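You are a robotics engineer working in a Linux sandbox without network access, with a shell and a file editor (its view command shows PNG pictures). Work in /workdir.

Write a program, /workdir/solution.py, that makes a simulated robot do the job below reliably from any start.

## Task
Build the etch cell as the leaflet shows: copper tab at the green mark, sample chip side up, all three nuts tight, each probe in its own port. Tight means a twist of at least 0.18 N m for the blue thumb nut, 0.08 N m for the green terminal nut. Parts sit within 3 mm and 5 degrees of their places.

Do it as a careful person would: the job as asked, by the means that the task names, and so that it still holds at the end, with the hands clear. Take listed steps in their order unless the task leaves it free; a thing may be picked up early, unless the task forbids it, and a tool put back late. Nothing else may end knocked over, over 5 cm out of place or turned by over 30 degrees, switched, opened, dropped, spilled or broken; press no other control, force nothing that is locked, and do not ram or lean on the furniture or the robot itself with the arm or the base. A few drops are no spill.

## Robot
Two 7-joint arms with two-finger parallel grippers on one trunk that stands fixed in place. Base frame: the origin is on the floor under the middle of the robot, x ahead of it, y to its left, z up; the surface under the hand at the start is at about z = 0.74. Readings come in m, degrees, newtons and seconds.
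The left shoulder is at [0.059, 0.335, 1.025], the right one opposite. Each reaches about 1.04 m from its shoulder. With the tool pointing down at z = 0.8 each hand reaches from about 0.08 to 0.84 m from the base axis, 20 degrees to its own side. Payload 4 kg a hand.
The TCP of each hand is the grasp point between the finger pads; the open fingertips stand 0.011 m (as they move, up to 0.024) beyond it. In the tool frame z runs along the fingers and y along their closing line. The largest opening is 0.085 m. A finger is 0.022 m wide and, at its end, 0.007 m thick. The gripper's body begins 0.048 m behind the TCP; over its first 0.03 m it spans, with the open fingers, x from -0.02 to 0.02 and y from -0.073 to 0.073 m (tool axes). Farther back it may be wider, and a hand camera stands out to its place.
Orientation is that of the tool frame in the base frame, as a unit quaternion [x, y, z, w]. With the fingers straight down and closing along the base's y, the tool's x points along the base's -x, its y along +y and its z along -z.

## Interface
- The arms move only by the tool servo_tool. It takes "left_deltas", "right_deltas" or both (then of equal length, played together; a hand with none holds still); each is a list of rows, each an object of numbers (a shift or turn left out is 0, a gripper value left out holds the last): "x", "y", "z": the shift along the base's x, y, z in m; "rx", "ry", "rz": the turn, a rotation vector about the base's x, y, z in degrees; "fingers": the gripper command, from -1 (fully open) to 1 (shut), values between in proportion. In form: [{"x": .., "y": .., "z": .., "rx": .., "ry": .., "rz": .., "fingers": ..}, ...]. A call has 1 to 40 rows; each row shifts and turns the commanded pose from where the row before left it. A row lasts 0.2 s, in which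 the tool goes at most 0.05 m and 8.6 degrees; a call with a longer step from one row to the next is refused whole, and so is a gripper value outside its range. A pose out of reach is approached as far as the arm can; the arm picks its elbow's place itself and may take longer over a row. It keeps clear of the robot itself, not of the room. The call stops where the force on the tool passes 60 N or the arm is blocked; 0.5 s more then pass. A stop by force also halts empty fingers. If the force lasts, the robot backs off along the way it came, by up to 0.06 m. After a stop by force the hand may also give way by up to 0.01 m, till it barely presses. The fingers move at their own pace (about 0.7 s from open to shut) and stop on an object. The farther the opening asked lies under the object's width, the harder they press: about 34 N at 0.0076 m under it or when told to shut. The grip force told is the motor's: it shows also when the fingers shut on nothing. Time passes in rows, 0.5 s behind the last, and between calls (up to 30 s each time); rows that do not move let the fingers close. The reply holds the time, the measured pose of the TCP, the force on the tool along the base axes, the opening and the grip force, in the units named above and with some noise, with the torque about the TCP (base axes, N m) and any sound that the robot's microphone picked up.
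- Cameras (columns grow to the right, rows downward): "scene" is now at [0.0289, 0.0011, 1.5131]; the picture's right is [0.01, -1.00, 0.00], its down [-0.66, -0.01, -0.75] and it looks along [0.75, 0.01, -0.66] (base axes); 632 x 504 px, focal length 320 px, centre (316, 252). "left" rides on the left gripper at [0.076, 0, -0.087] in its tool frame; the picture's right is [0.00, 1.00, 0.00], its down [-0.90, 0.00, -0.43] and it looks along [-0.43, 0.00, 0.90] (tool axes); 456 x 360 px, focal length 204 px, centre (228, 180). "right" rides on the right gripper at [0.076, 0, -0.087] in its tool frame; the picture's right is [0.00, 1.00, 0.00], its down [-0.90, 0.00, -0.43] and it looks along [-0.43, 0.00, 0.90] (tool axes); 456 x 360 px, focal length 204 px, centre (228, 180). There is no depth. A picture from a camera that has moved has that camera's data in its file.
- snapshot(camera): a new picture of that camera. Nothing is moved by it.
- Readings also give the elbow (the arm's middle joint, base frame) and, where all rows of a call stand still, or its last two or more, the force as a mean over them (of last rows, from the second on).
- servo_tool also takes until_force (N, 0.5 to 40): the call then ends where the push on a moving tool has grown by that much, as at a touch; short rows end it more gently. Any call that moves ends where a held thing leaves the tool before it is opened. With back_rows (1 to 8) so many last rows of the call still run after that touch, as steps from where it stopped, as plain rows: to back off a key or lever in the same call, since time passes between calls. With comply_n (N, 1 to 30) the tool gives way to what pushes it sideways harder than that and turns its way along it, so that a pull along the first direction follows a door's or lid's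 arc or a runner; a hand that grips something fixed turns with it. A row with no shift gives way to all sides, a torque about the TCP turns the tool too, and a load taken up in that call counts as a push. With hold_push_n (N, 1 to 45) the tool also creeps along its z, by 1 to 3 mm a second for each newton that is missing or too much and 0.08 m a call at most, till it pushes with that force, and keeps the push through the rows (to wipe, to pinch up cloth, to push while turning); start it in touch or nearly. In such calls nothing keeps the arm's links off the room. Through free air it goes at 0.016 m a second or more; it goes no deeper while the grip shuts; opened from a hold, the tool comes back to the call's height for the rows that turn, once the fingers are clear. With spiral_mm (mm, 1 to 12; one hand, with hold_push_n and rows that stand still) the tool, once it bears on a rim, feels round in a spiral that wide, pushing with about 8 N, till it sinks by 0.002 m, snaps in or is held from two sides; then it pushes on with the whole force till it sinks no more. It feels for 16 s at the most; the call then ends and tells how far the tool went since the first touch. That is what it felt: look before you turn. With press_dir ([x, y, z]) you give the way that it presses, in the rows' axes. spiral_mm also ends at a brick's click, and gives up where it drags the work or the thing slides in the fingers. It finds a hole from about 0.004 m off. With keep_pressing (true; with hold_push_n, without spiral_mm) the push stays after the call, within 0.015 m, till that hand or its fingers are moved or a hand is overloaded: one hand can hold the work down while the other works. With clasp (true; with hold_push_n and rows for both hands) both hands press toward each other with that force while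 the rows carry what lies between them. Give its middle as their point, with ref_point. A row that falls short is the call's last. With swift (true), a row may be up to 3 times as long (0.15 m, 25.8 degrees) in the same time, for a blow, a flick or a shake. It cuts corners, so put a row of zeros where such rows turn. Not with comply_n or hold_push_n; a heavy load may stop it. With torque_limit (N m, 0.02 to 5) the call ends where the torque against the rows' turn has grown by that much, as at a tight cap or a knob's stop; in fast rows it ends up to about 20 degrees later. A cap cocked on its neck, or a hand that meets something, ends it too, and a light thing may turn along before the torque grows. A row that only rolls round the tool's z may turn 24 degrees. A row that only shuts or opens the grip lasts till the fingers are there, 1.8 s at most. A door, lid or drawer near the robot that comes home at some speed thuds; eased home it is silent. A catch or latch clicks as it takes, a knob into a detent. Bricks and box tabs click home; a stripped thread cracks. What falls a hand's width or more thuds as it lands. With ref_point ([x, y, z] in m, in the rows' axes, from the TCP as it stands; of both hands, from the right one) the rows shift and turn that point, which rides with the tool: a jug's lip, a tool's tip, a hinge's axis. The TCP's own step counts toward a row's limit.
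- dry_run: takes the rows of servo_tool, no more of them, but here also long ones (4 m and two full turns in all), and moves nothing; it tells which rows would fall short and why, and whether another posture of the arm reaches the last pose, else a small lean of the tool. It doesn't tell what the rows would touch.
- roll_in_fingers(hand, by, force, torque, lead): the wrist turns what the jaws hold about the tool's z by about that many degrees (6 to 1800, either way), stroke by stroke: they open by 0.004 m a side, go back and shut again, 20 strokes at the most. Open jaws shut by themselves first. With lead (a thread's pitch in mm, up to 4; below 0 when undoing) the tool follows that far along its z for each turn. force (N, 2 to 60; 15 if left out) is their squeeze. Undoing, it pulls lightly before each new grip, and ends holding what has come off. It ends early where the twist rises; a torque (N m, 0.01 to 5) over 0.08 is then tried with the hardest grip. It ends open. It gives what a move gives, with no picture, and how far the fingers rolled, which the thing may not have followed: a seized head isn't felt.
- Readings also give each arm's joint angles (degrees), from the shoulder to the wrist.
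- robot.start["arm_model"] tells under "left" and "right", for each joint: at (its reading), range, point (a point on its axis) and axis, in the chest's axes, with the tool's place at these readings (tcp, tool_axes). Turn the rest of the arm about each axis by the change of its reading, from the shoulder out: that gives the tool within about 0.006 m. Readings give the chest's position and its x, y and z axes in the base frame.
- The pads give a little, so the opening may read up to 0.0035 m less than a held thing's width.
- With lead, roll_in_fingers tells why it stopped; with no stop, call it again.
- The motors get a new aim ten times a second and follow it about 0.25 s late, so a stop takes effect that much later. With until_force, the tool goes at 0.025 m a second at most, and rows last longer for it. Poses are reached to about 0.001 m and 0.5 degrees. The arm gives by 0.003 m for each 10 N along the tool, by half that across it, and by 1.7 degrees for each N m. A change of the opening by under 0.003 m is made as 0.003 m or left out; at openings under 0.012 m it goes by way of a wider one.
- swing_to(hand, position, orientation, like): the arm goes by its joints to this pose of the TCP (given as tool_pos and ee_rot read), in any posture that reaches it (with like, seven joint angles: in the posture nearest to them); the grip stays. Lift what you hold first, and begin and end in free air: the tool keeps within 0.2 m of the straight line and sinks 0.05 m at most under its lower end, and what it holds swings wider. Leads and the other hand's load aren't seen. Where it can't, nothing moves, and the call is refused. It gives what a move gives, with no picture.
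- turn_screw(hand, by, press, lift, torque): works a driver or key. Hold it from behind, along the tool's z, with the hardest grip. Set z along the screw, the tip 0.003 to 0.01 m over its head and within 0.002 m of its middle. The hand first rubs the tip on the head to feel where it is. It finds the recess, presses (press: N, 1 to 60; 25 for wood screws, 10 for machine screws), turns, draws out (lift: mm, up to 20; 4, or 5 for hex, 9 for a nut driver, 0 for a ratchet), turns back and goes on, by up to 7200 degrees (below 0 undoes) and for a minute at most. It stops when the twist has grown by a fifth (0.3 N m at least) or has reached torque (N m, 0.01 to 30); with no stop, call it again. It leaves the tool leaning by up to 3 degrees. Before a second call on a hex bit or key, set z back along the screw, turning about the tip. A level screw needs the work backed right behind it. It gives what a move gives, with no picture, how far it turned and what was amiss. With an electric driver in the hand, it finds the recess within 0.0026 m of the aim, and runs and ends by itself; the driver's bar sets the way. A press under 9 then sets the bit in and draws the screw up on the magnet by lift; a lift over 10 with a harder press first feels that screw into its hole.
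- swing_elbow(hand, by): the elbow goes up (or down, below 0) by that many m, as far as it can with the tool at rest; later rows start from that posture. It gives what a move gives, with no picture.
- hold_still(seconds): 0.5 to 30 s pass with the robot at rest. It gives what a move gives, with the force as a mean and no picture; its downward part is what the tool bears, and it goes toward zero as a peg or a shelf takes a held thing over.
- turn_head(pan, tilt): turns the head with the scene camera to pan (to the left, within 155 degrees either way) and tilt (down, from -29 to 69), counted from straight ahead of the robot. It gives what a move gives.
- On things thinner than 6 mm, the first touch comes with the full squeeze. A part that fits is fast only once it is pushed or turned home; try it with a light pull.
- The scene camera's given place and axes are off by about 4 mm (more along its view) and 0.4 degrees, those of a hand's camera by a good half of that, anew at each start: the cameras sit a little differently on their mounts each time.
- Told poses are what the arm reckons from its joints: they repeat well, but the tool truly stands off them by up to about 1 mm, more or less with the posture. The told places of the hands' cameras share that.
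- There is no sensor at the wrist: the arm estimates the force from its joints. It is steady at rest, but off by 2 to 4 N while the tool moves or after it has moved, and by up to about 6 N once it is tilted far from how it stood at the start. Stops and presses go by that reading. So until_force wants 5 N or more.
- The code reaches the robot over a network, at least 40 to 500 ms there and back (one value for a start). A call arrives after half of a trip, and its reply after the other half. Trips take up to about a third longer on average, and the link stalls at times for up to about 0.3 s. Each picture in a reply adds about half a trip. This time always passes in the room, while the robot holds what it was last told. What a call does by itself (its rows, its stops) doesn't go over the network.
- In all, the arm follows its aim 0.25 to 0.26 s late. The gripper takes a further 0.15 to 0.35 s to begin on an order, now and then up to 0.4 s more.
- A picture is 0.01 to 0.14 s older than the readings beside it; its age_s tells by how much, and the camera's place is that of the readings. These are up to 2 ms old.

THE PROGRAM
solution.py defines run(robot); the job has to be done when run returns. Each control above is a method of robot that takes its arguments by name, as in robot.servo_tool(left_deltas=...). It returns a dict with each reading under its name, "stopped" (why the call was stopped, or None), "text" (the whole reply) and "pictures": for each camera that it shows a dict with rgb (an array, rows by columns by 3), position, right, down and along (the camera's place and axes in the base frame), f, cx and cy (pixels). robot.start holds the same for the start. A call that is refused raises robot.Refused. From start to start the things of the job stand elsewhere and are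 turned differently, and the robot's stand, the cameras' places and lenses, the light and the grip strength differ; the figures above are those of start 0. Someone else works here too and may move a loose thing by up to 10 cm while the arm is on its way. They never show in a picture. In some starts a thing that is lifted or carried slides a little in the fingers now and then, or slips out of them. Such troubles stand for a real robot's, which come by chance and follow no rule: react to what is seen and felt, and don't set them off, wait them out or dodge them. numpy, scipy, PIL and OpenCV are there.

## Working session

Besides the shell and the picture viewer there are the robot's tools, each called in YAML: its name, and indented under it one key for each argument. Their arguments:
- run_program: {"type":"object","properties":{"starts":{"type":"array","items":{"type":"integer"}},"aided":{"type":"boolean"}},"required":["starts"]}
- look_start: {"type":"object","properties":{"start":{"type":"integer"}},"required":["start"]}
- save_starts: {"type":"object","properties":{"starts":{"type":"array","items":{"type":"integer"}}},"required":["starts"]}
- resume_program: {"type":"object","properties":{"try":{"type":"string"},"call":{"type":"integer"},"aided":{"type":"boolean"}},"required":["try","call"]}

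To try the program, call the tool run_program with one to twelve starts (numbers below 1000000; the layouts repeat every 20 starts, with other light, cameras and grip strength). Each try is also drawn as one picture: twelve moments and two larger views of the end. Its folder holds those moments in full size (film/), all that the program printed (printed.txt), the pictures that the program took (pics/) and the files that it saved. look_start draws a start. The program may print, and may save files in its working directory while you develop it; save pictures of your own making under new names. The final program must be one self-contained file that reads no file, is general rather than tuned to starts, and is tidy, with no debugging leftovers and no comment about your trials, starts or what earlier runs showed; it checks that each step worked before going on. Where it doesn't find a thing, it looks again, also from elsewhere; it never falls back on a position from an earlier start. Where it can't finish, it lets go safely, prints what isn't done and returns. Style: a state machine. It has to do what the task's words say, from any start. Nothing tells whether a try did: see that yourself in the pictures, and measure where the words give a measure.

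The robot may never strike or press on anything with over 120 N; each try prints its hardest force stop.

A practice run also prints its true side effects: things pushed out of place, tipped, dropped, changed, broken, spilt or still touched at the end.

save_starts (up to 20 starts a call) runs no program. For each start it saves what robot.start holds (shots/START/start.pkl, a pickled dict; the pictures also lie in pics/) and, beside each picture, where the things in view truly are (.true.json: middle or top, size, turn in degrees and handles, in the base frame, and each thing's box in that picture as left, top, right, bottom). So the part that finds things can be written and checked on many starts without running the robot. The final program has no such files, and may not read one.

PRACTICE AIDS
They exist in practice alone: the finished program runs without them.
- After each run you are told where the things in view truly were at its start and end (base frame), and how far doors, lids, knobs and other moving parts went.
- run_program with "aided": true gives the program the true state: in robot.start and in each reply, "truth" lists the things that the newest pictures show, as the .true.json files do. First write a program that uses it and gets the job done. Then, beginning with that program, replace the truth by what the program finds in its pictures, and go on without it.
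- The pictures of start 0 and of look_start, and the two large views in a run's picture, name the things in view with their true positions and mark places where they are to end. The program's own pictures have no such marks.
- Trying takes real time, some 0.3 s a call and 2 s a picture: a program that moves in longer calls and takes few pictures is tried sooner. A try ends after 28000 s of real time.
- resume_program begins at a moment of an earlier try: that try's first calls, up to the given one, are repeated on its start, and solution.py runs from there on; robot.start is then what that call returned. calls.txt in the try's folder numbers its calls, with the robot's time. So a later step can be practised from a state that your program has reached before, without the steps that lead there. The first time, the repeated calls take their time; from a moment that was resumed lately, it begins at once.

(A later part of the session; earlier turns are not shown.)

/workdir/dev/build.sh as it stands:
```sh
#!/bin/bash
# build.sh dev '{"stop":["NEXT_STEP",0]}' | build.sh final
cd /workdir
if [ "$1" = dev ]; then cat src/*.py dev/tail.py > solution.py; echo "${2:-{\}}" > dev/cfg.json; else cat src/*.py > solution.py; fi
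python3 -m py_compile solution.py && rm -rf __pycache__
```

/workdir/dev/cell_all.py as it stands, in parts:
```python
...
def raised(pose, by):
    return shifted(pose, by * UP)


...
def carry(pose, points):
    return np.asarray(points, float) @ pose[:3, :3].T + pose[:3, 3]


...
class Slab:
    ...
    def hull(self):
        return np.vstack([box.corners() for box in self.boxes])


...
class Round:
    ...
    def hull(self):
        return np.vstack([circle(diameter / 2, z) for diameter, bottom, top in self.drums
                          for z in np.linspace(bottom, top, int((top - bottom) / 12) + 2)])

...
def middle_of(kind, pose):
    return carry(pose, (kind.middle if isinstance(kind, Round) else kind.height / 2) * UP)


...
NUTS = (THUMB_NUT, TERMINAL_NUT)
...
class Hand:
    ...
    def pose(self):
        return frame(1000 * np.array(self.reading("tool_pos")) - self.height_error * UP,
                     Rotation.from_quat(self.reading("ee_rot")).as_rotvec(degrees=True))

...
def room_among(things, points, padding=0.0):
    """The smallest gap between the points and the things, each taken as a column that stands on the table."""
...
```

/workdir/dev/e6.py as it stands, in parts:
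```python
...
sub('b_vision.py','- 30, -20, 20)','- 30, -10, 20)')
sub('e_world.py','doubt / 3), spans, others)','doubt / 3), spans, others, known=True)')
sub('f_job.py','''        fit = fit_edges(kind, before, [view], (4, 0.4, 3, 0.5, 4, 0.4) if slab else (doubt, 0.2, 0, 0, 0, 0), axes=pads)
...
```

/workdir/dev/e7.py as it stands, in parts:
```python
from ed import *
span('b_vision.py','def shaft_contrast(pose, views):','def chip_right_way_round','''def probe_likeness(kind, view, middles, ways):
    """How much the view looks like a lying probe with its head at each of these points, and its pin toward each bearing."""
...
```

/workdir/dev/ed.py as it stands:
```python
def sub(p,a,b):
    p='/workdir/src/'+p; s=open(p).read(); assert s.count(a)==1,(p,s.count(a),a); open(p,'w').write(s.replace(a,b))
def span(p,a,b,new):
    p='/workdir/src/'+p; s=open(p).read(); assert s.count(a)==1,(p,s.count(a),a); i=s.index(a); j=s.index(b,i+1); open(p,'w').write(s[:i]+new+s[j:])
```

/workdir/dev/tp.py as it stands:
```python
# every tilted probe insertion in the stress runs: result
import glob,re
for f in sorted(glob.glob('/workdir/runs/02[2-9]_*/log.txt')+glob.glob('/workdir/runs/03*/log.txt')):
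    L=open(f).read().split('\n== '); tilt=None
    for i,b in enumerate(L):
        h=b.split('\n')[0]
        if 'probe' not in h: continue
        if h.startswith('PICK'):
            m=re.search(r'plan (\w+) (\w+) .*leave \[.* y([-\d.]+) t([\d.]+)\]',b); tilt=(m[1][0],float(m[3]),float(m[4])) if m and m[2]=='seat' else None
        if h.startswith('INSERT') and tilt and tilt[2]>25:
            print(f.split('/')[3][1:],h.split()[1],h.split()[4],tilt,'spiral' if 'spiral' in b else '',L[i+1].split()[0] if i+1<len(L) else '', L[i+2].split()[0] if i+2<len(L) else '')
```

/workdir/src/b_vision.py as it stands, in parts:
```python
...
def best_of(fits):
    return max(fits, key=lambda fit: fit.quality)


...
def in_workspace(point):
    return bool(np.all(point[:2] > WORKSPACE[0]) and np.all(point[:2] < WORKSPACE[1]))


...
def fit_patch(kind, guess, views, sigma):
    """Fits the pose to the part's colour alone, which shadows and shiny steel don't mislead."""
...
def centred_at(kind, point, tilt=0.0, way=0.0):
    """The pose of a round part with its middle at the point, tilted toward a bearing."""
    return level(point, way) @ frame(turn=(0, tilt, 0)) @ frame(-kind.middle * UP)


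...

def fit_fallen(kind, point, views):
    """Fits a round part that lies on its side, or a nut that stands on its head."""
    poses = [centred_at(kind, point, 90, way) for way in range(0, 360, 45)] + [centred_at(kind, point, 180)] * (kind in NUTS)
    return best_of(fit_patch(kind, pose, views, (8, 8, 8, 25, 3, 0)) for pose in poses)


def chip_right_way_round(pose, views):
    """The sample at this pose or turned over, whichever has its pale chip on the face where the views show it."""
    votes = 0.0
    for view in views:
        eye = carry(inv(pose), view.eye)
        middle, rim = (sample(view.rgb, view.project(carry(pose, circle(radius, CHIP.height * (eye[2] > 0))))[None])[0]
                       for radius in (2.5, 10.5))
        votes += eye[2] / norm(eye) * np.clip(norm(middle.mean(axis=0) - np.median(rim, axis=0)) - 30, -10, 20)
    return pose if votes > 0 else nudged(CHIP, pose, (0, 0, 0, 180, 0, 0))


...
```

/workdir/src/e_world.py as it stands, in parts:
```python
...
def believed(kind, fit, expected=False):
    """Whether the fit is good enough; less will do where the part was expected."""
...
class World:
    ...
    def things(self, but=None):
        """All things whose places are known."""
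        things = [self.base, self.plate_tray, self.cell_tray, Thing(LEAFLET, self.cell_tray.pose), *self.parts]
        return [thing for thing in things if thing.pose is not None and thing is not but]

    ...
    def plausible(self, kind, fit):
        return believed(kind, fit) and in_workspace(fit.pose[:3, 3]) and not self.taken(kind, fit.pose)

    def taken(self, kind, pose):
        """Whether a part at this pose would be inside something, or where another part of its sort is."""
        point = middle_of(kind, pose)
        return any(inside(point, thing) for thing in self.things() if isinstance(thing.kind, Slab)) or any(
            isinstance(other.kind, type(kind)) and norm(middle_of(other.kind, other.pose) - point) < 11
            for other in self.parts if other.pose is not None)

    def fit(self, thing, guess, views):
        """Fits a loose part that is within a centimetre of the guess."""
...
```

```bash
cd /workdir/dev; cat > e10.py <<'E'
from ed import *
span('b_vision.py','def fit_fallen(kind, point, views):','def chip_right_way_round','''def fit_fallen(kind, point, views):
    """Fits a round part that lies on its side, a nut that stands on its head, or a disc that lies flat after all."""
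    poses = [centred_at(kind, point, 90, way) for way in range(0, 360, 45)] + [centred_at(kind, point, 180)] * (kind in NUTS)
    fits = [fit_patch(kind, pose, views, (8, 8, 8, 25, 3, 0)) for pose in poses]
    if kind not in NUTS:
        fits.append(fit_patch(kind, centred_at(kind, middle_of(kind, best_of(fits).pose)), views, (8, 8, 8, 0, 0, 0)))
    return best_of(fits)


''')
sub('e_world.py','''        return believed(kind, fit) and in_workspace(fit.pose[:3, 3]) and not self.taken(kind, fit.pose)
''','''        afloat = isinstance(kind, Round) and room_among(self.things(), carry(raised(fit.pose, -15), kind.hull())) > 3
        return believed(kind, fit) and in_workspace(fit.pose[:3, 3]) and not afloat and not self.taken(kind, fit.pose)
''')
E
python3 e10.py; (python3 lp4.py ring 026_start152 024_start133 024_start137 > /tmp/o1 2>&1 &  python3 lp4.py black 026_start156 026_start152 024_start125 > /tmp/o2 2>&1; wait); cat /tmp/o1 /tmp/o2
```

```text
026_start152 502 2 False False true ([0.655, 0.051, 0.796], 0) 7s
026_start152 502 4 True [ 669. -163.  778.] true ([0.655, 0.051, 0.796], 0) 0s
026_start152 643 2 True [ 668. -163.  778.] true ([0.667, -0.161, 0.742], 180) 1s
026_start152 670 2 False False true ([0.667, -0.161, 0.742], 180) 9s
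026_start152 670 4 True [ 662. -189.  764.] true ([0.667, -0.161, 0.742], 180) 2s
024_start133 435 2 True [ 614. -214.  778.] true ([0.591, -0.103, 0.763], 0) 1s
026_start156 959 2 True [ 732. -236.  763.] true ([0.736, -0.237, 0.755], 90) 3s
026_start156 1020 2 True [ 735. -237.  755.] true ([0.736, -0.237, 0.755], 90) 1s
026_start156 1047 4 False False true [] 4s
026_start156 1047 8 False False true [] 9s
026_start152 1218 2 False False true [] 4s
026_start152 1218 4 True [ 701. -122.  758.] true [] 2s
026_start152 1245 4 True [636. -78. 779.] true [] 4s
026_start152 1307 2 False False true [] 7s
026_start152 1307 4 False False true [] 16s
026_start152 1307 8 True [839. -48. 783.] true [] 21s
024_start125 1106 2 True [ 705. -176.  768.] true ([0.7, -0.177, 0.757], 81) 2s
024_start125 1126 2 True [ 700. -176.  760.] true ([0.7, -0.177, 0.757], 81) 3s
024_start125 1153 4 True [ 709. -189.  747.] true ([0.7, -0.177, 0.757], 81) 3s
```

```bash
cd /workdir/dev; ./build.sh dev '{"patch":"/workdir/dev/p7.py","troubles":5}'; df -h /workdir | tail -1; cat drops.py
```

```text
/dev/vda        252G  5.0G   77G   7% /
# drops.py BATCH [kindword] : one line per drop
import sys,glob,re,pickle,os
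AB={'DRAG':'G','LOCATE':'L','SEARCH':'?','CHOOSE':'','PICK':'P','SET_DOWN':'D','ALIGN':'A','INSERT':'I','TIGHTEN':'T','CHECK':'C','RECOVER':'','NEXT_STEP':'','SURVEY':'S','FINISH':'F','INSPECT':''}
TR={'no way':'noway','nowhere':'nowhere','nearer':'near','no longer where':'moved','met something':'met','get hold':'nohold','sit in the':'sit','not go in':'noin','not seen in its':'unseen','in the way':'way','DEV drop':'DROP','left the tool':'SLIP','did not get where':'short','no longer in the':'SLIP','base is not':'base','refused':'refused'}
out=[]
for r in sorted(glob.glob('/workdir/runs/%s_*'%sys.argv[1])):
    cur=None; n=0
    for l in open(r+'/log.txt'):
        m=re.match(r'== (\w+) (.*) call (\d+)',l)
        if m:
            n=int(m[3])
            if m[1]=='NEXT_STEP' and cur and cur['last'] in ('CHECK','TIGHTEN','LOCATE','FINISH') or m[1]=='INSPECT': cur=None
            if cur is None and m[1] in ('LOCATE',): cur=dict(run=r[-3:],kind=m[2],at=None,seq='',n=n,ok=True,last=''); out.append(cur)
            if cur is None: continue
            cur['seq']+=AB[m[1]]; cur['last']=m[1]
            if m[1]=='FINISH': cur['ok']=False
        elif cur is None: continue
        elif l.startswith('DROP'): cur['at']=[int(float(v)) for v in l[l.index('[')+1:].split()[:3]]; cur['n']=n
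        elif l.startswith('PRINT'):
            cur['seq']+=next(('[%s]'%v for k,v in TR.items() if k in l),'' if re.search('looking|SKIP|Not done|built',l) else '[%s]'%l[-30:-1])
sel=[c for c in out if len(sys.argv)<3 or sys.argv[2] in c['kind']]
for c in sorted(sel,key=lambda c:(c['kind'].split()[-1],c['ok'],c['run'])):
    s=re.sub(r'((?:L\?){3,})',lambda m:'(L?)%d'%(len(m[1])//2),c['seq']); s=re.sub(r'^LPA?\[DROP\]','*',s)
    if not c['ok'] or '[' in s or 'G' in s or len(s)>14: print('ok ' if c['ok'] else 'BAD',c['run'],c['n'],c['kind'][:9],c['at'],s[:150])
import collections; print(sorted(collections.Counter((c['kind'].split()[-1],bool(c['at']),c['ok']) for c in sel).items()))
```

run_program:
  starts: [161,163,165,167,169,171,173,177]
  aided: true

```text
start 161: the program ran to its end; ended at 1999 s after 1127 calls; force stops 0; side effects: none; picture: runs/028_start161/film.png
truly, at the start (base frame, m): etch cell base middle [0.667, -0.028, 0.779], turned -89.0 degrees; copper contact plate middle [0.576, 0.301, 0.765], turned -98.0 degrees; beige sample plate middle [0.672, 0.235, 0.761], turned -90.0 degrees; purple chip sample middle [0.525, 0.155, 0.753], turned -90.0 degrees; black seal plate middle [0.75, 0.235, 0.758], turned -90.0 degrees; white cell body middle [0.685, -0.295, 0.775], turned -90.0 degrees; orange spacer ring middle [0.608, -0.341, 0.75], turned 25.0 degrees; orange spacer ring middle [0.58, -0.394, 0.75], turned -122.0 degrees; grey cell lid middle [0.595, -0.233, 0.756], turned -90.0 degrees; red counter electrode middle [0.762, -0.317, 0.787], turned -90.0 degrees; blue reference electrode middle [0.762, -0.229, 0.787], turned -90.0 degrees; black heat probe middle [0.762, -0.361, 0.787], turned -90.0 degrees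; yellow gas tube middle [0.762, -0.273, 0.787], turned -90.0 degrees; blue thumb nut middle [0.535, -0.323, 0.756], turned 90.0 degrees; blue thumb nut middle [0.535, -0.381, 0.756], turned 90.0 degrees; green terminal nut middle [0.466, 0.357, 0.75], turned 79.0 degrees
truly, at the end (base frame, m): etch cell base middle [0.667, -0.028, 0.779], turned -89.0 degrees; copper contact plate middle [0.643, -0.028, 0.77], turned -90.0 degrees; beige sample plate middle [0.667, -0.028, 0.771], turned -90.0 degrees; white cell body middle [0.667, -0.028, 0.808], turned -90.0 degrees; grey cell lid middle [0.667, -0.028, 0.838], turned -91.0 degrees; red counter electrode middle [0.667, 0.006, 0.84], turned -60.0 degrees; blue reference electrode middle [0.631, -0.071, 0.768], turned 1.0 degrees; black heat probe middle [0.667, -0.039, 0.84], turned -44.0 degrees; yellow gas tube middle [0.666, -0.062, 0.84], turned 154.0 degrees; blue thumb nut middle [0.666, 0.058, 0.813], turned 150.0 degrees; blue thumb nut middle [0.667, -0.114, 0.813], turned 116.0 degrees; green terminal nut middle [0.611, -0.028, 0.78], turned 86.0 degrees; probe parts board middle [0.641, -0.295, 0.767], turned -90.0 degrees; plate parts board middle [0.64, 0.235, 0.748], turned -90.0 degrees
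#1081 SKIP blue probe
#1127 The etch cell is built.
steps done 15 calls 1127 real 2252 cpu 237 MB 140

start 163: the program ran to its end; ended at 3085 s after 1489 calls; force stops 0; side effects: none; picture: runs/028_start163/film.png
truly, at the start (base frame, m): etch cell base middle [0.654, -0.038, 0.779], turned -90.0 degrees; copper contact plate middle [0.572, 0.272, 0.765], turned -93.0 degrees; beige sample plate middle [0.673, 0.266, 0.761], turned -93.0 degrees; purple chip sample middle [0.521, 0.195, 0.753], turned -93.0 degrees; black seal plate middle [0.75, 0.262, 0.758], turned -93.0 degrees; white cell body middle [0.685, -0.295, 0.775], turned -90.0 degrees; orange spacer ring middle [0.487, -0.427, 0.742], turned -122.0 degrees; orange spacer ring middle [0.615, -0.367, 0.75], turned 125.0 degrees; grey cell lid middle [0.595, -0.233, 0.756], turned -90.0 degrees; red counter electrode middle [0.762, -0.317, 0.787], turned -90.0 degrees; blue reference electrode middle [0.762, -0.229, 0.787], turned -90.0 degrees; black heat probe middle [0.762, -0.361, 0.787], turned -90.0 degrees; yellow gas tube middle [0.762, -0.273, 0.787], turned -90.0 degrees; blue thumb nut middle [0.526, -0.276, 0.756], turned 67.0 degrees; blue thumb nut middle [0.535, -0.381, 0.756], turned 90.0 degrees; green terminal nut middle [0.531, 0.355, 0.756], turned 87.0 degrees
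truly, at the end (base frame, m): etch cell base middle [0.654, -0.038, 0.779], turned -90.0 degrees; copper contact plate middle [0.63, -0.039, 0.77], turned -90.0 degrees; beige sample plate middle [0.654, -0.038, 0.771], turned -90.0 degrees; black seal plate middle [0.654, -0.038, 0.778], turned -90.0 degrees; white cell body middle [0.654, -0.038, 0.808], turned -90.0 degrees; orange spacer ring middle [0.654, -0.124, 0.795], turned -163.0 degrees; grey cell lid middle [0.654, -0.039, 0.838], turned -90.0 degrees; red counter electrode middle [0.654, -0.005, 0.84], turned -106.0 degrees; blue reference electrode middle [0.654, -0.028, 0.84], turned -1.0 degrees; black heat probe middle [0.653, -0.05, 0.84], turned 40.0 degrees; yellow gas tube middle [0.547, -0.156, 0.747], turned -90.0 degrees; blue thumb nut middle [0.655, 0.048, 0.813], turned 113.0 degrees; blue thumb nut middle [0.654, -0.124, 0.813], turned 144.0 degrees; green terminal nut middle [0.598, -0.039, 0.78], turned -21.0 degrees; probe parts board middle [0.64, -0.296, 0.767], turned -90.0 degrees; plate parts board middle [0.641, 0.268, 0.748], turned -93.0 degrees
#1090 SKIP yellow probe
#1488 The etch cell is built.
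steps done 15 calls 1488 real 3835 cpu 663 MB 136

start 165: the program ran to its end; ended at 2779 s after 1471 calls; force stops 0; side effects: none; picture: runs/028_start165/film.png
truly, at the start (base frame, m): etch cell base middle [0.644, -0.023, 0.779], turned -95.0 degrees; copper contact plate middle [0.567, 0.264, 0.765], turned -87.0 degrees; beige sample plate middle [0.668, 0.269, 0.761], turned -87.0 degrees; purple chip sample middle [0.525, 0.182, 0.753], turned -87.0 degrees; black seal plate middle [0.746, 0.273, 0.758], turned -87.0 degrees; white cell body middle [0.685, -0.295, 0.775], turned -90.0 degrees; orange spacer ring middle [0.574, -0.312, 0.75], turned -8.0 degrees; orange spacer ring middle [0.6, -0.397, 0.75], turned -21.0 degrees; grey cell lid middle [0.595, -0.233, 0.756], turned -90.0 degrees; red counter electrode middle [0.762, -0.317, 0.787], turned -90.0 degrees; blue reference electrode middle [0.762, -0.229, 0.787], turned -90.0 degrees; black heat probe middle [0.762, -0.361, 0.787], turned -90.0 degrees; yellow gas tube middle [0.762, -0.273, 0.787], turned -90.0 degrees; blue thumb nut middle [0.48, -0.363, 0.75], turned -111.0 degrees; blue thumb nut middle [0.535, -0.381, 0.756], turned 90.0 degrees; green terminal nut middle [0.517, 0.342, 0.756], turned 93.0 degrees
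truly, at the end (base frame, m): etch cell base middle [0.644, -0.023, 0.779], turned -95.0 degrees; copper contact plate middle [0.62, -0.022, 0.77], turned -95.0 degrees; beige sample plate middle [0.644, -0.023, 0.771], turned -95.0 degrees; white cell body middle [0.643, -0.022, 0.808], turned -95.0 degrees; orange spacer ring middle [0.652, 0.063, 0.795], turned 6.0 degrees; grey cell lid middle [0.643, -0.022, 0.838], turned -95.0 degrees; red counter electrode middle [0.646, 0.012, 0.84], turned 47.0 degrees; blue reference electrode middle [0.644, -0.01, 0.84], turned -41.0 degrees; black heat probe middle [0.641, -0.033, 0.84], turned 145.0 degrees; yellow gas tube middle [0.639, -0.055, 0.84], turned -75.0 degrees; blue thumb nut middle [0.652, 0.063, 0.813], turned -67.0 degrees; blue thumb nut middle [0.636, -0.109, 0.813], turned 113.0 degrees; green terminal nut middle [0.588, -0.019, 0.78], turned 92.0 degrees; probe parts board middle [0.64, -0.295, 0.767], turned -90.0 degrees; plate parts board middle [0.636, 0.267, 0.748], turned -87.0 degrees
#1471 The etch cell is built.
steps done 15 calls 1471 real 3140 cpu 145 MB 132

start 167: the program ran to its end; ended at 3223 s after 1567 calls; force stops 0; side effects: w cell probe blue on the floor; picture: runs/028_start167/film.png
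truly, at the start (base frame, m): etch cell base middle [0.658, 0.025, 0.779], turned -96.0 degrees; copper contact plate middle [0.572, 0.303, 0.765], turned -88.0 degrees; beige sample plate middle [0.673, 0.306, 0.761], turned -88.0 degrees; purple chip sample middle [0.528, 0.221, 0.753], turned -88.0 degrees; black seal plate middle [0.751, 0.308, 0.758], turned -88.0 degrees; white cell body middle [0.685, -0.245, 0.775], turned -90.0 degrees; orange spacer ring middle [0.472, -0.293, 0.742], turned 25.0 degrees; orange spacer ring middle [0.6, -0.329, 0.75], turned -90.0 degrees; grey cell lid middle [0.595, -0.183, 0.756], turned -90.0 degrees; red counter electrode middle [0.762, -0.267, 0.787], turned -90.0 degrees; blue reference electrode middle [0.762, -0.179, 0.787], turned -90.0 degrees; black heat probe middle [0.762, -0.311, 0.787], turned -90.0 degrees; yellow gas tube middle [0.762, -0.223, 0.787], turned -90.0 degrees; blue thumb nut middle [0.529, -0.285, 0.756], turned -90.0 degrees; blue thumb nut middle [0.535, -0.331, 0.756], turned 90.0 degrees; green terminal nut middle [0.523, 0.381, 0.756], turned 92.0 degrees
truly, at the end (base frame, m): 
not found in survey ['red probe']
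#646 SKIP blue thumb nut
not found in survey ['blue probe']
#1159 SKIP yellow probe
#1487 SKIP blue probe
#1567 The etch cell is built.
steps done 15 calls 1567 real 4115 cpu 899 MB 142

start 169: the program ran to its end; ended at 1910 s after 1178 calls; force stops 0; side effects: none; picture: runs/028_start169/film.png
truly, at the start (base frame, m): etch cell base middle [0.65, -0.072, 0.779], turned -89.0 degrees; copper contact plate middle [0.523, 0.217, 0.76], turned 0.0 degrees; beige sample plate middle [0.667, 0.233, 0.761], turned -86.0 degrees; purple chip sample middle [0.525, 0.143, 0.753], turned -86.0 degrees; black seal plate middle [0.745, 0.238, 0.758], turned -86.0 degrees; white cell body middle [0.685, -0.345, 0.775], turned -90.0 degrees; orange spacer ring middle [0.708, -0.478, 0.742], turned 104.0 degrees; orange spacer ring middle [0.599, -0.382, 0.75], turned 55.0 degrees; grey cell lid middle [0.595, -0.283, 0.756], turned -90.0 degrees; red counter electrode middle [0.762, -0.367, 0.787], turned -90.0 degrees; blue reference electrode middle [0.762, -0.279, 0.787], turned -90.0 degrees; black heat probe middle [0.762, -0.411, 0.787], turned -90.0 degrees; yellow gas tube middle [0.762, -0.323, 0.787], turned -90.0 degrees; blue thumb nut middle [0.535, -0.373, 0.756], turned 90.0 degrees; blue thumb nut middle [0.535, -0.431, 0.756], turned 90.0 degrees; green terminal nut middle [0.515, 0.303, 0.756], turned 94.0 degrees
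truly, at the end (base frame, m): etch cell base middle [0.65, -0.072, 0.779], turned -89.0 degrees; copper contact plate middle [0.626, -0.072, 0.77], turned -89.0 degrees; beige sample plate middle [0.65, -0.071, 0.771], turned -89.0 degrees; white cell body middle [0.65, -0.072, 0.808], turned -89.0 degrees; grey cell lid middle [0.65, -0.072, 0.838], turned -89.0 degrees; blue thumb nut middle [0.649, 0.014, 0.813], turned 106.0 degrees; blue thumb nut middle [0.651, -0.158, 0.813], turned -114.0 degrees; green terminal nut middle [0.594, -0.072, 0.78], turned -23.0 degrees; probe parts board middle [0.64, -0.345, 0.767], turned -90.0 degrees; plate parts board middle [0.635, 0.231, 0.748], turned -86.0 degrees
#1178 The etch cell is built.
steps done 15 calls 1178 real 2007 cpu 119 MB 136

start 171: the program ran to its end; ended at 3015 s after 1552 calls; force stops 0; side effects: none; picture: runs/028_start171/film.png
truly, at the start (base frame, m): etch cell base middle [0.642, -0.025, 0.779], turned -91.0 degrees; copper contact plate middle [0.564, 0.257, 0.765], turned -86.0 degrees; beige sample plate middle [0.665, 0.263, 0.761], turned -86.0 degrees; purple chip sample middle [0.523, 0.174, 0.753], turned -86.0 degrees; black seal plate middle [0.742, 0.268, 0.758], turned -86.0 degrees; white cell body middle [0.685, -0.295, 0.775], turned -90.0 degrees; orange spacer ring middle [0.528, -0.251, 0.75], turned -157.0 degrees; orange spacer ring middle [0.6, -0.379, 0.75], turned -90.0 degrees; grey cell lid middle [0.595, -0.233, 0.756], turned -90.0 degrees; red counter electrode middle [0.762, -0.317, 0.787], turned -90.0 degrees; blue reference electrode middle [0.762, -0.229, 0.787], turned -90.0 degrees; black heat probe middle [0.762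, -0.361, 0.787], turned -90.0 degrees; yellow gas tube middle [0.762, -0.273, 0.787], turned -90.0 degrees; blue thumb nut middle [0.479, -0.266, 0.75], turned 56.0 degrees; blue thumb nut middle [0.508, -0.383, 0.756], turned 102.0 degrees; green terminal nut middle [0.496, 0.258, 0.756], turned 0.0 degrees
truly, at the end (base frame, m): etch cell base middle [0.642, -0.025, 0.779], turned -91.0 degrees; copper contact plate middle [0.618, -0.025, 0.77], turned -91.0 degrees; beige sample plate middle [0.643, -0.026, 0.771], turned -91.0 degrees; white cell body middle [0.643, -0.025, 0.808], turned -91.0 degrees; orange spacer ring middle [0.644, 0.061, 0.795], turned -142.0 degrees; orange spacer ring middle [0.641, -0.111, 0.795], turned 113.0 degrees; grey cell lid middle [0.644, -0.025, 0.844], turned -91.0 degrees; red counter electrode middle [0.644, 0.009, 0.846], turned 76.0 degrees; blue reference electrode middle [0.644, -0.014, 0.846], turned -38.0 degrees; black heat probe middle [0.644, -0.037, 0.846], turned -84.0 degrees; yellow gas tube middle [0.644, -0.059, 0.846], turned -33.0 degrees; blue thumb nut middle [0.644, 0.061, 0.813], turned 132.0 degrees; blue thumb nut middle [0.641, -0.111, 0.813], turned 134.0 degrees; green terminal nut middle [0.586, -0.024, 0.78], turned -111.0 degrees; probe parts board middle [0.64, -0.295, 0.767], turned -90.0 degrees; plate parts board middle [0.633, 0.261, 0.748], turned -86.0 degrees
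#842 SKIP yellow probe
#1088 SKIP black probe
#1304 SKIP blue probe
#1551 SKIP red probe
#1552 The etch cell is built.
steps done 15 calls 1552 real 4350 cpu 273 MB 136

start 173: the program ran to its end; ended at 1496 s after 935 calls; force stops 0; side effects: none; picture: runs/028_start173/film.png
truly, at the start (base frame, m): etch cell base middle [0.63, -0.076, 0.779], turned -94.0 degrees; copper contact plate middle [0.571, 0.185, 0.765], turned -90.0 degrees; beige sample plate middle [0.672, 0.185, 0.761], turned -90.0 degrees; purple chip sample middle [0.525, 0.105, 0.753], turned -90.0 degrees; black seal plate middle [0.75, 0.185, 0.758], turned -90.0 degrees; white cell body middle [0.685, -0.345, 0.775], turned -90.0 degrees; orange spacer ring middle [0.578, -0.402, 0.75], turned -20.0 degrees; orange spacer ring middle [0.617, -0.441, 0.75], turned 7.0 degrees; grey cell lid middle [0.595, -0.283, 0.756], turned -90.0 degrees; red counter electrode middle [0.762, -0.367, 0.787], turned -90.0 degrees; blue reference electrode middle [0.762, -0.279, 0.787], turned -90.0 degrees; black heat probe middle [0.762, -0.411, 0.787], turned -90.0 degrees; yellow gas tube middle [0.762, -0.323, 0.787], turned -90.0 degrees; blue thumb nut middle [0.535, -0.373, 0.756], turned 90.0 degrees; blue thumb nut middle [0.535, -0.431, 0.756], turned 90.0 degrees; green terminal nut middle [0.689, 0.329, 0.75], turned -18.0 degrees
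truly, at the end (base frame, m): etch cell base middle [0.63, -0.076, 0.779], turned -94.0 degrees; copper contact plate middle [0.606, -0.074, 0.77], turned -95.0 degrees; beige sample plate middle [0.631, -0.076, 0.771], turned -95.0 degrees; black seal plate middle [0.63, -0.076, 0.778], turned -94.0 degrees; white cell body middle [0.63, -0.076, 0.808], turned -95.0 degrees; orange spacer ring middle [0.623, -0.162, 0.795], turned 8.0 degrees; grey cell lid middle [0.63, -0.076, 0.838], turned -95.0 degrees; red counter electrode middle [0.632, -0.042, 0.84], turned 161.0 degrees; blue reference electrode middle [0.631, -0.065, 0.84], turned 17.0 degrees; yellow gas tube middle [0.627, -0.11, 0.84], turned 49.0 degrees; blue thumb nut middle [0.637, 0.01, 0.813], turned 126.0 degrees; blue thumb nut middle [0.624, -0.162, 0.813], turned 111.0 degrees; green terminal nut middle [0.574, -0.071, 0.78], turned -127.0 degrees; probe parts board middle [0.64, -0.345, 0.767], turned -90.0 degrees
#935 The etch cell is built.
steps done 15 calls 935 real 1697 cpu 100 MB 131

start 177: the program ran to its end; ended at 1576 s after 891 calls; force stops 0; side effects: none; picture: runs/028_start177/film.png
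truly, at the start (base frame, m): etch cell base middle [0.659, 0.073, 0.779], turned -85.0 degrees; copper contact plate middle [0.571, 0.349, 0.765], turned -91.0 degrees; beige sample plate middle [0.672, 0.346, 0.761], turned -91.0 degrees; purple chip sample middle [0.523, 0.27, 0.753], turned -91.0 degrees; black seal plate middle [0.75, 0.345, 0.758], turned -91.0 degrees; white cell body middle [0.685, -0.195, 0.775], turned -90.0 degrees; orange spacer ring middle [0.764, -0.292, 0.75], turned -132.0 degrees; orange spacer ring middle [0.627, -0.218, 0.75], turned -40.0 degrees; grey cell lid middle [0.595, -0.133, 0.756], turned -90.0 degrees; red counter electrode middle [0.762, -0.217, 0.787], turned -90.0 degrees; blue reference electrode middle [0.762, -0.129, 0.787], turned -90.0 degrees; black heat probe middle [0.762, -0.261, 0.787], turned -90.0 degrees; yellow gas tube middle [0.762, -0.173, 0.787], turned -90.0 degrees; blue thumb nut middle [0.517, -0.194, 0.756], turned -176.0 degrees; blue thumb nut middle [0.535, -0.281, 0.756], turned 90.0 degrees; green terminal nut middle [0.527, 0.43, 0.756], turned 89.0 degrees
truly, at the end (base frame, m): etch cell base middle [0.659, 0.073, 0.779], turned -85.0 degrees; copper contact plate middle [0.635, 0.07, 0.77], turned -85.0 degrees; beige sample plate middle [0.659, 0.073, 0.771], turned -85.0 degrees; white cell body middle [0.659, 0.073, 0.809], turned -85.0 degrees; grey cell lid middle [0.45, 0.069, 0.748], turned -85.0 degrees; blue thumb nut middle [0.651, 0.158, 0.813], turned -157.0 degrees; blue thumb nut middle [0.667, -0.013, 0.813], turned 144.0 degrees; green terminal nut middle [0.604, 0.067, 0.78], turned -146.0 degrees; plate parts board middle [0.64, 0.347, 0.748], turned -91.0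 degrees
not found in survey ['grey lid']
#891 Not done: grey lid, yellow probe, black probe, blue probe, red probe.
steps done 10 calls 891 real 2009 cpu 223 MB 134
```

```bash
cd /workdir/dev; python3 drops.py 028; python3 tp.py | grep ^28
```

```text
ok  165 295 white cel None LP[moved]L?LGLPAIC
BAD 177 673 grey lid [639, 4, 860] (L?)3LPA[DROP]L?LGL?[near]LPDL?L?LG[noway]S(L?)3[near]L?LPAIAIAIA[noin]F
ok  171 581 grey lid None LPA[SLIP]L?LPAIC
BAD 167 456 blue thum [497, -59, 852] LPD[DROP]L?LP[moved](L?)5[near]SL?LG[noway]LG[noway]F
ok  161 446 blue thum [489, 0, 765] LPD[DROP]LPAIAIAIT
ok  161 563 green ter [490, 1, 861] LPD[DROP]L?LPDLPDLPAIT
ok  163 660 blue thum [653, -126, 852] *L?LG[short]LPDLPDLPAIT
ok  165 626 blue thum [489, 8, 794] LPDLP[SLIP]LP[DROP]LPAIT
ok  165 679 blue thum [535, -381, 792] *LPAIAIAIAI[noin]LPAIT
ok  165 799 green ter [516, 341, 802] *L?LP[moved]LP[SLIP]SLPD[SLIP]L?LPDLPDLPAIT
ok  167 713 blue thum [597, -183, 852] LG[noway]LG[noway]LG[noway]SLPA[DROP]LPAIT
ok  171 431 blue thum [482, -265, 854] LPD[DROP]L?LG[noway]LG[noway]SLPAIT
ok  173 477 green ter [605, 195, 857] LP[moved]LPD[DROP]L?LPAIT
ok  177 503 blue thum [560, -231, 852] *LP[sit]LPAIT
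ok  177 600 green ter [597, 94, 851] L?LPA[DROP]L?LPAIT
ok  163 53 copper pl None LPAIAIAIAI[noin]LPAIAIAIAIC
ok  165 198 black sea None LPA[SLIP]L?LGLGLPAIC
BAD 161 941 blue prob [599, -34, 880] *L?LPDLPA[DROP]L?LP[nohold]SL?L?LG[short]LG[near]F
BAD 163 865 yellow pr [718, -195, 860] *LP[nohold]LGLGLGLGLGLG[near]SL?LGLGLGLGLG[near]LP[met]F
BAD 167 1077 yellow pr [517, -48, 826] *LGLGLGLGLGLG[near]LGLP[nohold]SL?LGLPD[DROP]LPDLPDLPD[near]F
BAD 167 1456 blue prob [660, 37, 891] L?[nowhere]L?L?[nowhere]L?[nowhere]SLPA[DROP]L?L?[near]F
BAD 171 795 yellow pr [641, -60, 860] *LPAIC[unseen]LPAIC[unseen]SLPA[DROP]LPAIC[unseen]F
BAD 171 928 black pro [550, -61, 891] *L?LP[moved]LPDLPA[DROP]SL?LPDLPAIC[unseen]LPAIC[unseen]F
BAD 171 1106 blue prob [762, -229, 885] *LPAIC[unseen]LPAIC[unseen]SLPAIC[unseen]LPAIC[unseen]F
BAD 171 1322 red probe [695, -131, 891] *LPDLPAIC[unseen]LPAIC[unseen]SLPAIC[unseen]LPAIC[unseen]F
ok  163 1111 black pro [661, -71, 861] *L?L?LP[moved]LPDLPAIC
ok  163 1251 blue prob [685, -87, 891] *LGLPDLPAIC
ok  163 1360 red probe [680, -80, 891] *L?LGLGLGLPDLPAIC
ok  165 1099 yellow pr [639, -155, 870] *LPD[DROP]L?LPDLPAIC
ok  165 1196 black pro [727, -270, 891] *LP[moved]LPDLPAIC
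ok  165 1394 red probe [547, -92, 902] *LPD[DROP]LPDLPAIC
ok  167 1180 black pro [686, -77, 891] *L?LGLGLP[moved]LPDLPAIC
ok  167 1515 red probe [762, -267, 805] *LP[DROP]LPAIC
ok  169 827 black pro [721, -297, 892] *L?LP[moved]LPDLPAIC
ok  169 1016 red probe [729, -275, 891] LP[SLIP]LPA[DROP]L?LPDLPA[SLIP]SL?LPA[SLIP]LPAIC
ok  173 706 black pro [740, -361, 892] *L?LP[moved]LPAIC
ok  173 882 red probe [442, 18, 899] *L?LPD[DROP]LPAIC
ok  165 453 orange ri [635, -108, 855] *L?LPD[SLIP]LP[nohold]SLPAIC
ok  167 339 orange ri [635, -78, 856] *L?LP[nohold]L?LPDLPAIC
ok  171 332 orange ri [639, -123, 855] *L?LPAA[SLIP]L?LPAIC
ok  177 354 orange ri [765, -292, 803] *LP[nohold]LPAIC
ok  169 163 purple ch [593, 25, 842] *L?LP[met]LPDLPDLPAIC
[(('body', False, True), 8), (('lid', False, True), 2), (('lid', True, False), 1), (('lid', True, True), 5), (('nut', False, True), 6), (('nut', True, False), 1), (('nut', True, True), 17), (('plate', False, True), 24), (('probe', False, True), 2), (('probe', True, False), 8), (('probe', True, True), 18), (('ring', False, True), 6), (('ring', True, True), 10), (('sample', True, True), 8)]
28_start161 yellow 790 ('r', -105.1, 65.0)  CHECK NEXT_STEP
28_start163 black 1218 ('r', -106.4, 65.0)  CHECK NEXT_STEP
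28_start163 blue 1327 ('r', 145.1, 60.0)  CHECK NEXT_STEP
28_start163 red 1472 ('r', 150.0, 55.0)  CHECK NEXT_STEP
28_start165 yellow 1166 ('r', -106.3, 60.0) spiral CHECK NEXT_STEP
28_start165 black 1273 ('r', 150.0, 70.0)  CHECK NEXT_STEP
28_start165 red 1458 ('l', 105.0, 60.0) spiral CHECK NEXT_STEP
28_start169 black 902 ('r', 134.9, 45.0)  CHECK NEXT_STEP
28_start169 blue 964 ('r', 134.8, 40.0)  CHECK NEXT_STEP
28_start169 red 1162 ('r', 145.0, 55.0)  CHECK NEXT_STEP
28_start173 yellow 673 ('r', -120.0, 60.0)  CHECK NEXT_STEP
28_start173 black 754 ('r', 138.1, 50.0)  CHECK NEXT_STEP
```

```bash
cd /workdir; ls; ls src dev; wc -l src/*.py; ls runs | tail -30
```

```text
dev
pics
runs
shots
solution.py
src
src_bak_021
src_bak_025
src_bak_027
start0
dev:
bp.py
bp2.py
build.sh
cal.pkl
cell_all.py
cfg.json
cols.py
core.py
crop.py
crop2.py
drops.py
e10.py
e6.py
e7.py
e8.py
e9.py
ed.py
fallen.pkl
firstl.py
geo.py
geo2.py
grip.py
land.py
leaf.py
lg.sh
lib.py
lp.pkl
lp.py
lp2.py
lp3.py
lp4.py
meas.py
mock.py
mont.py
new_fit.py
p1.py
p2.py
p3.py
p4.py
p5.py
p6.py
p7.py
pads.py
refit.py
res.sh
rr.py
scat.py
show.py
slides.py
t1.py
t10.py
t11.py
t12.py
t13.py
t14.py
t15.py
t16.py
t17.py
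t18.py
t19.py
t2.py
t20.py
t21.py
t22.py
t23.py
t24.py
t25.py
t26.py
t27.py
t28.py
t29.py
t3.py
t30.py
t31.py
t32.py
t33.py
t4.py
t40.py
t5.py
t6.py
t7.py
t8.py
t9.py
tail.py
tl.py
tp.py
tsurv.py
tv.py
tw.py
zoom.py

src:
a_model.py
b_vision.py
c_arm.py
d_plan.py
e_world.py
f_job.py
   397 src/a_model.py
   686 src/b_vision.py
   208 src/c_arm.py
   207 src/d_plan.py
   225 src/e_world.py
   548 src/f_job.py
  2271 total
024_start137
025_start140
025_start141
025_start143
025_start145
025_start146
025_start147
025_start149
025_start151
025_start152
025_start153
025_start156
025_start158
026_start141
026_start143
026_start146
026_start149
026_start152
026_start153
026_start156
027_start81
027_start98
028_start161
028_start163
028_start165
028_start167
028_start169
028_start171
028_start173
028_start177
```

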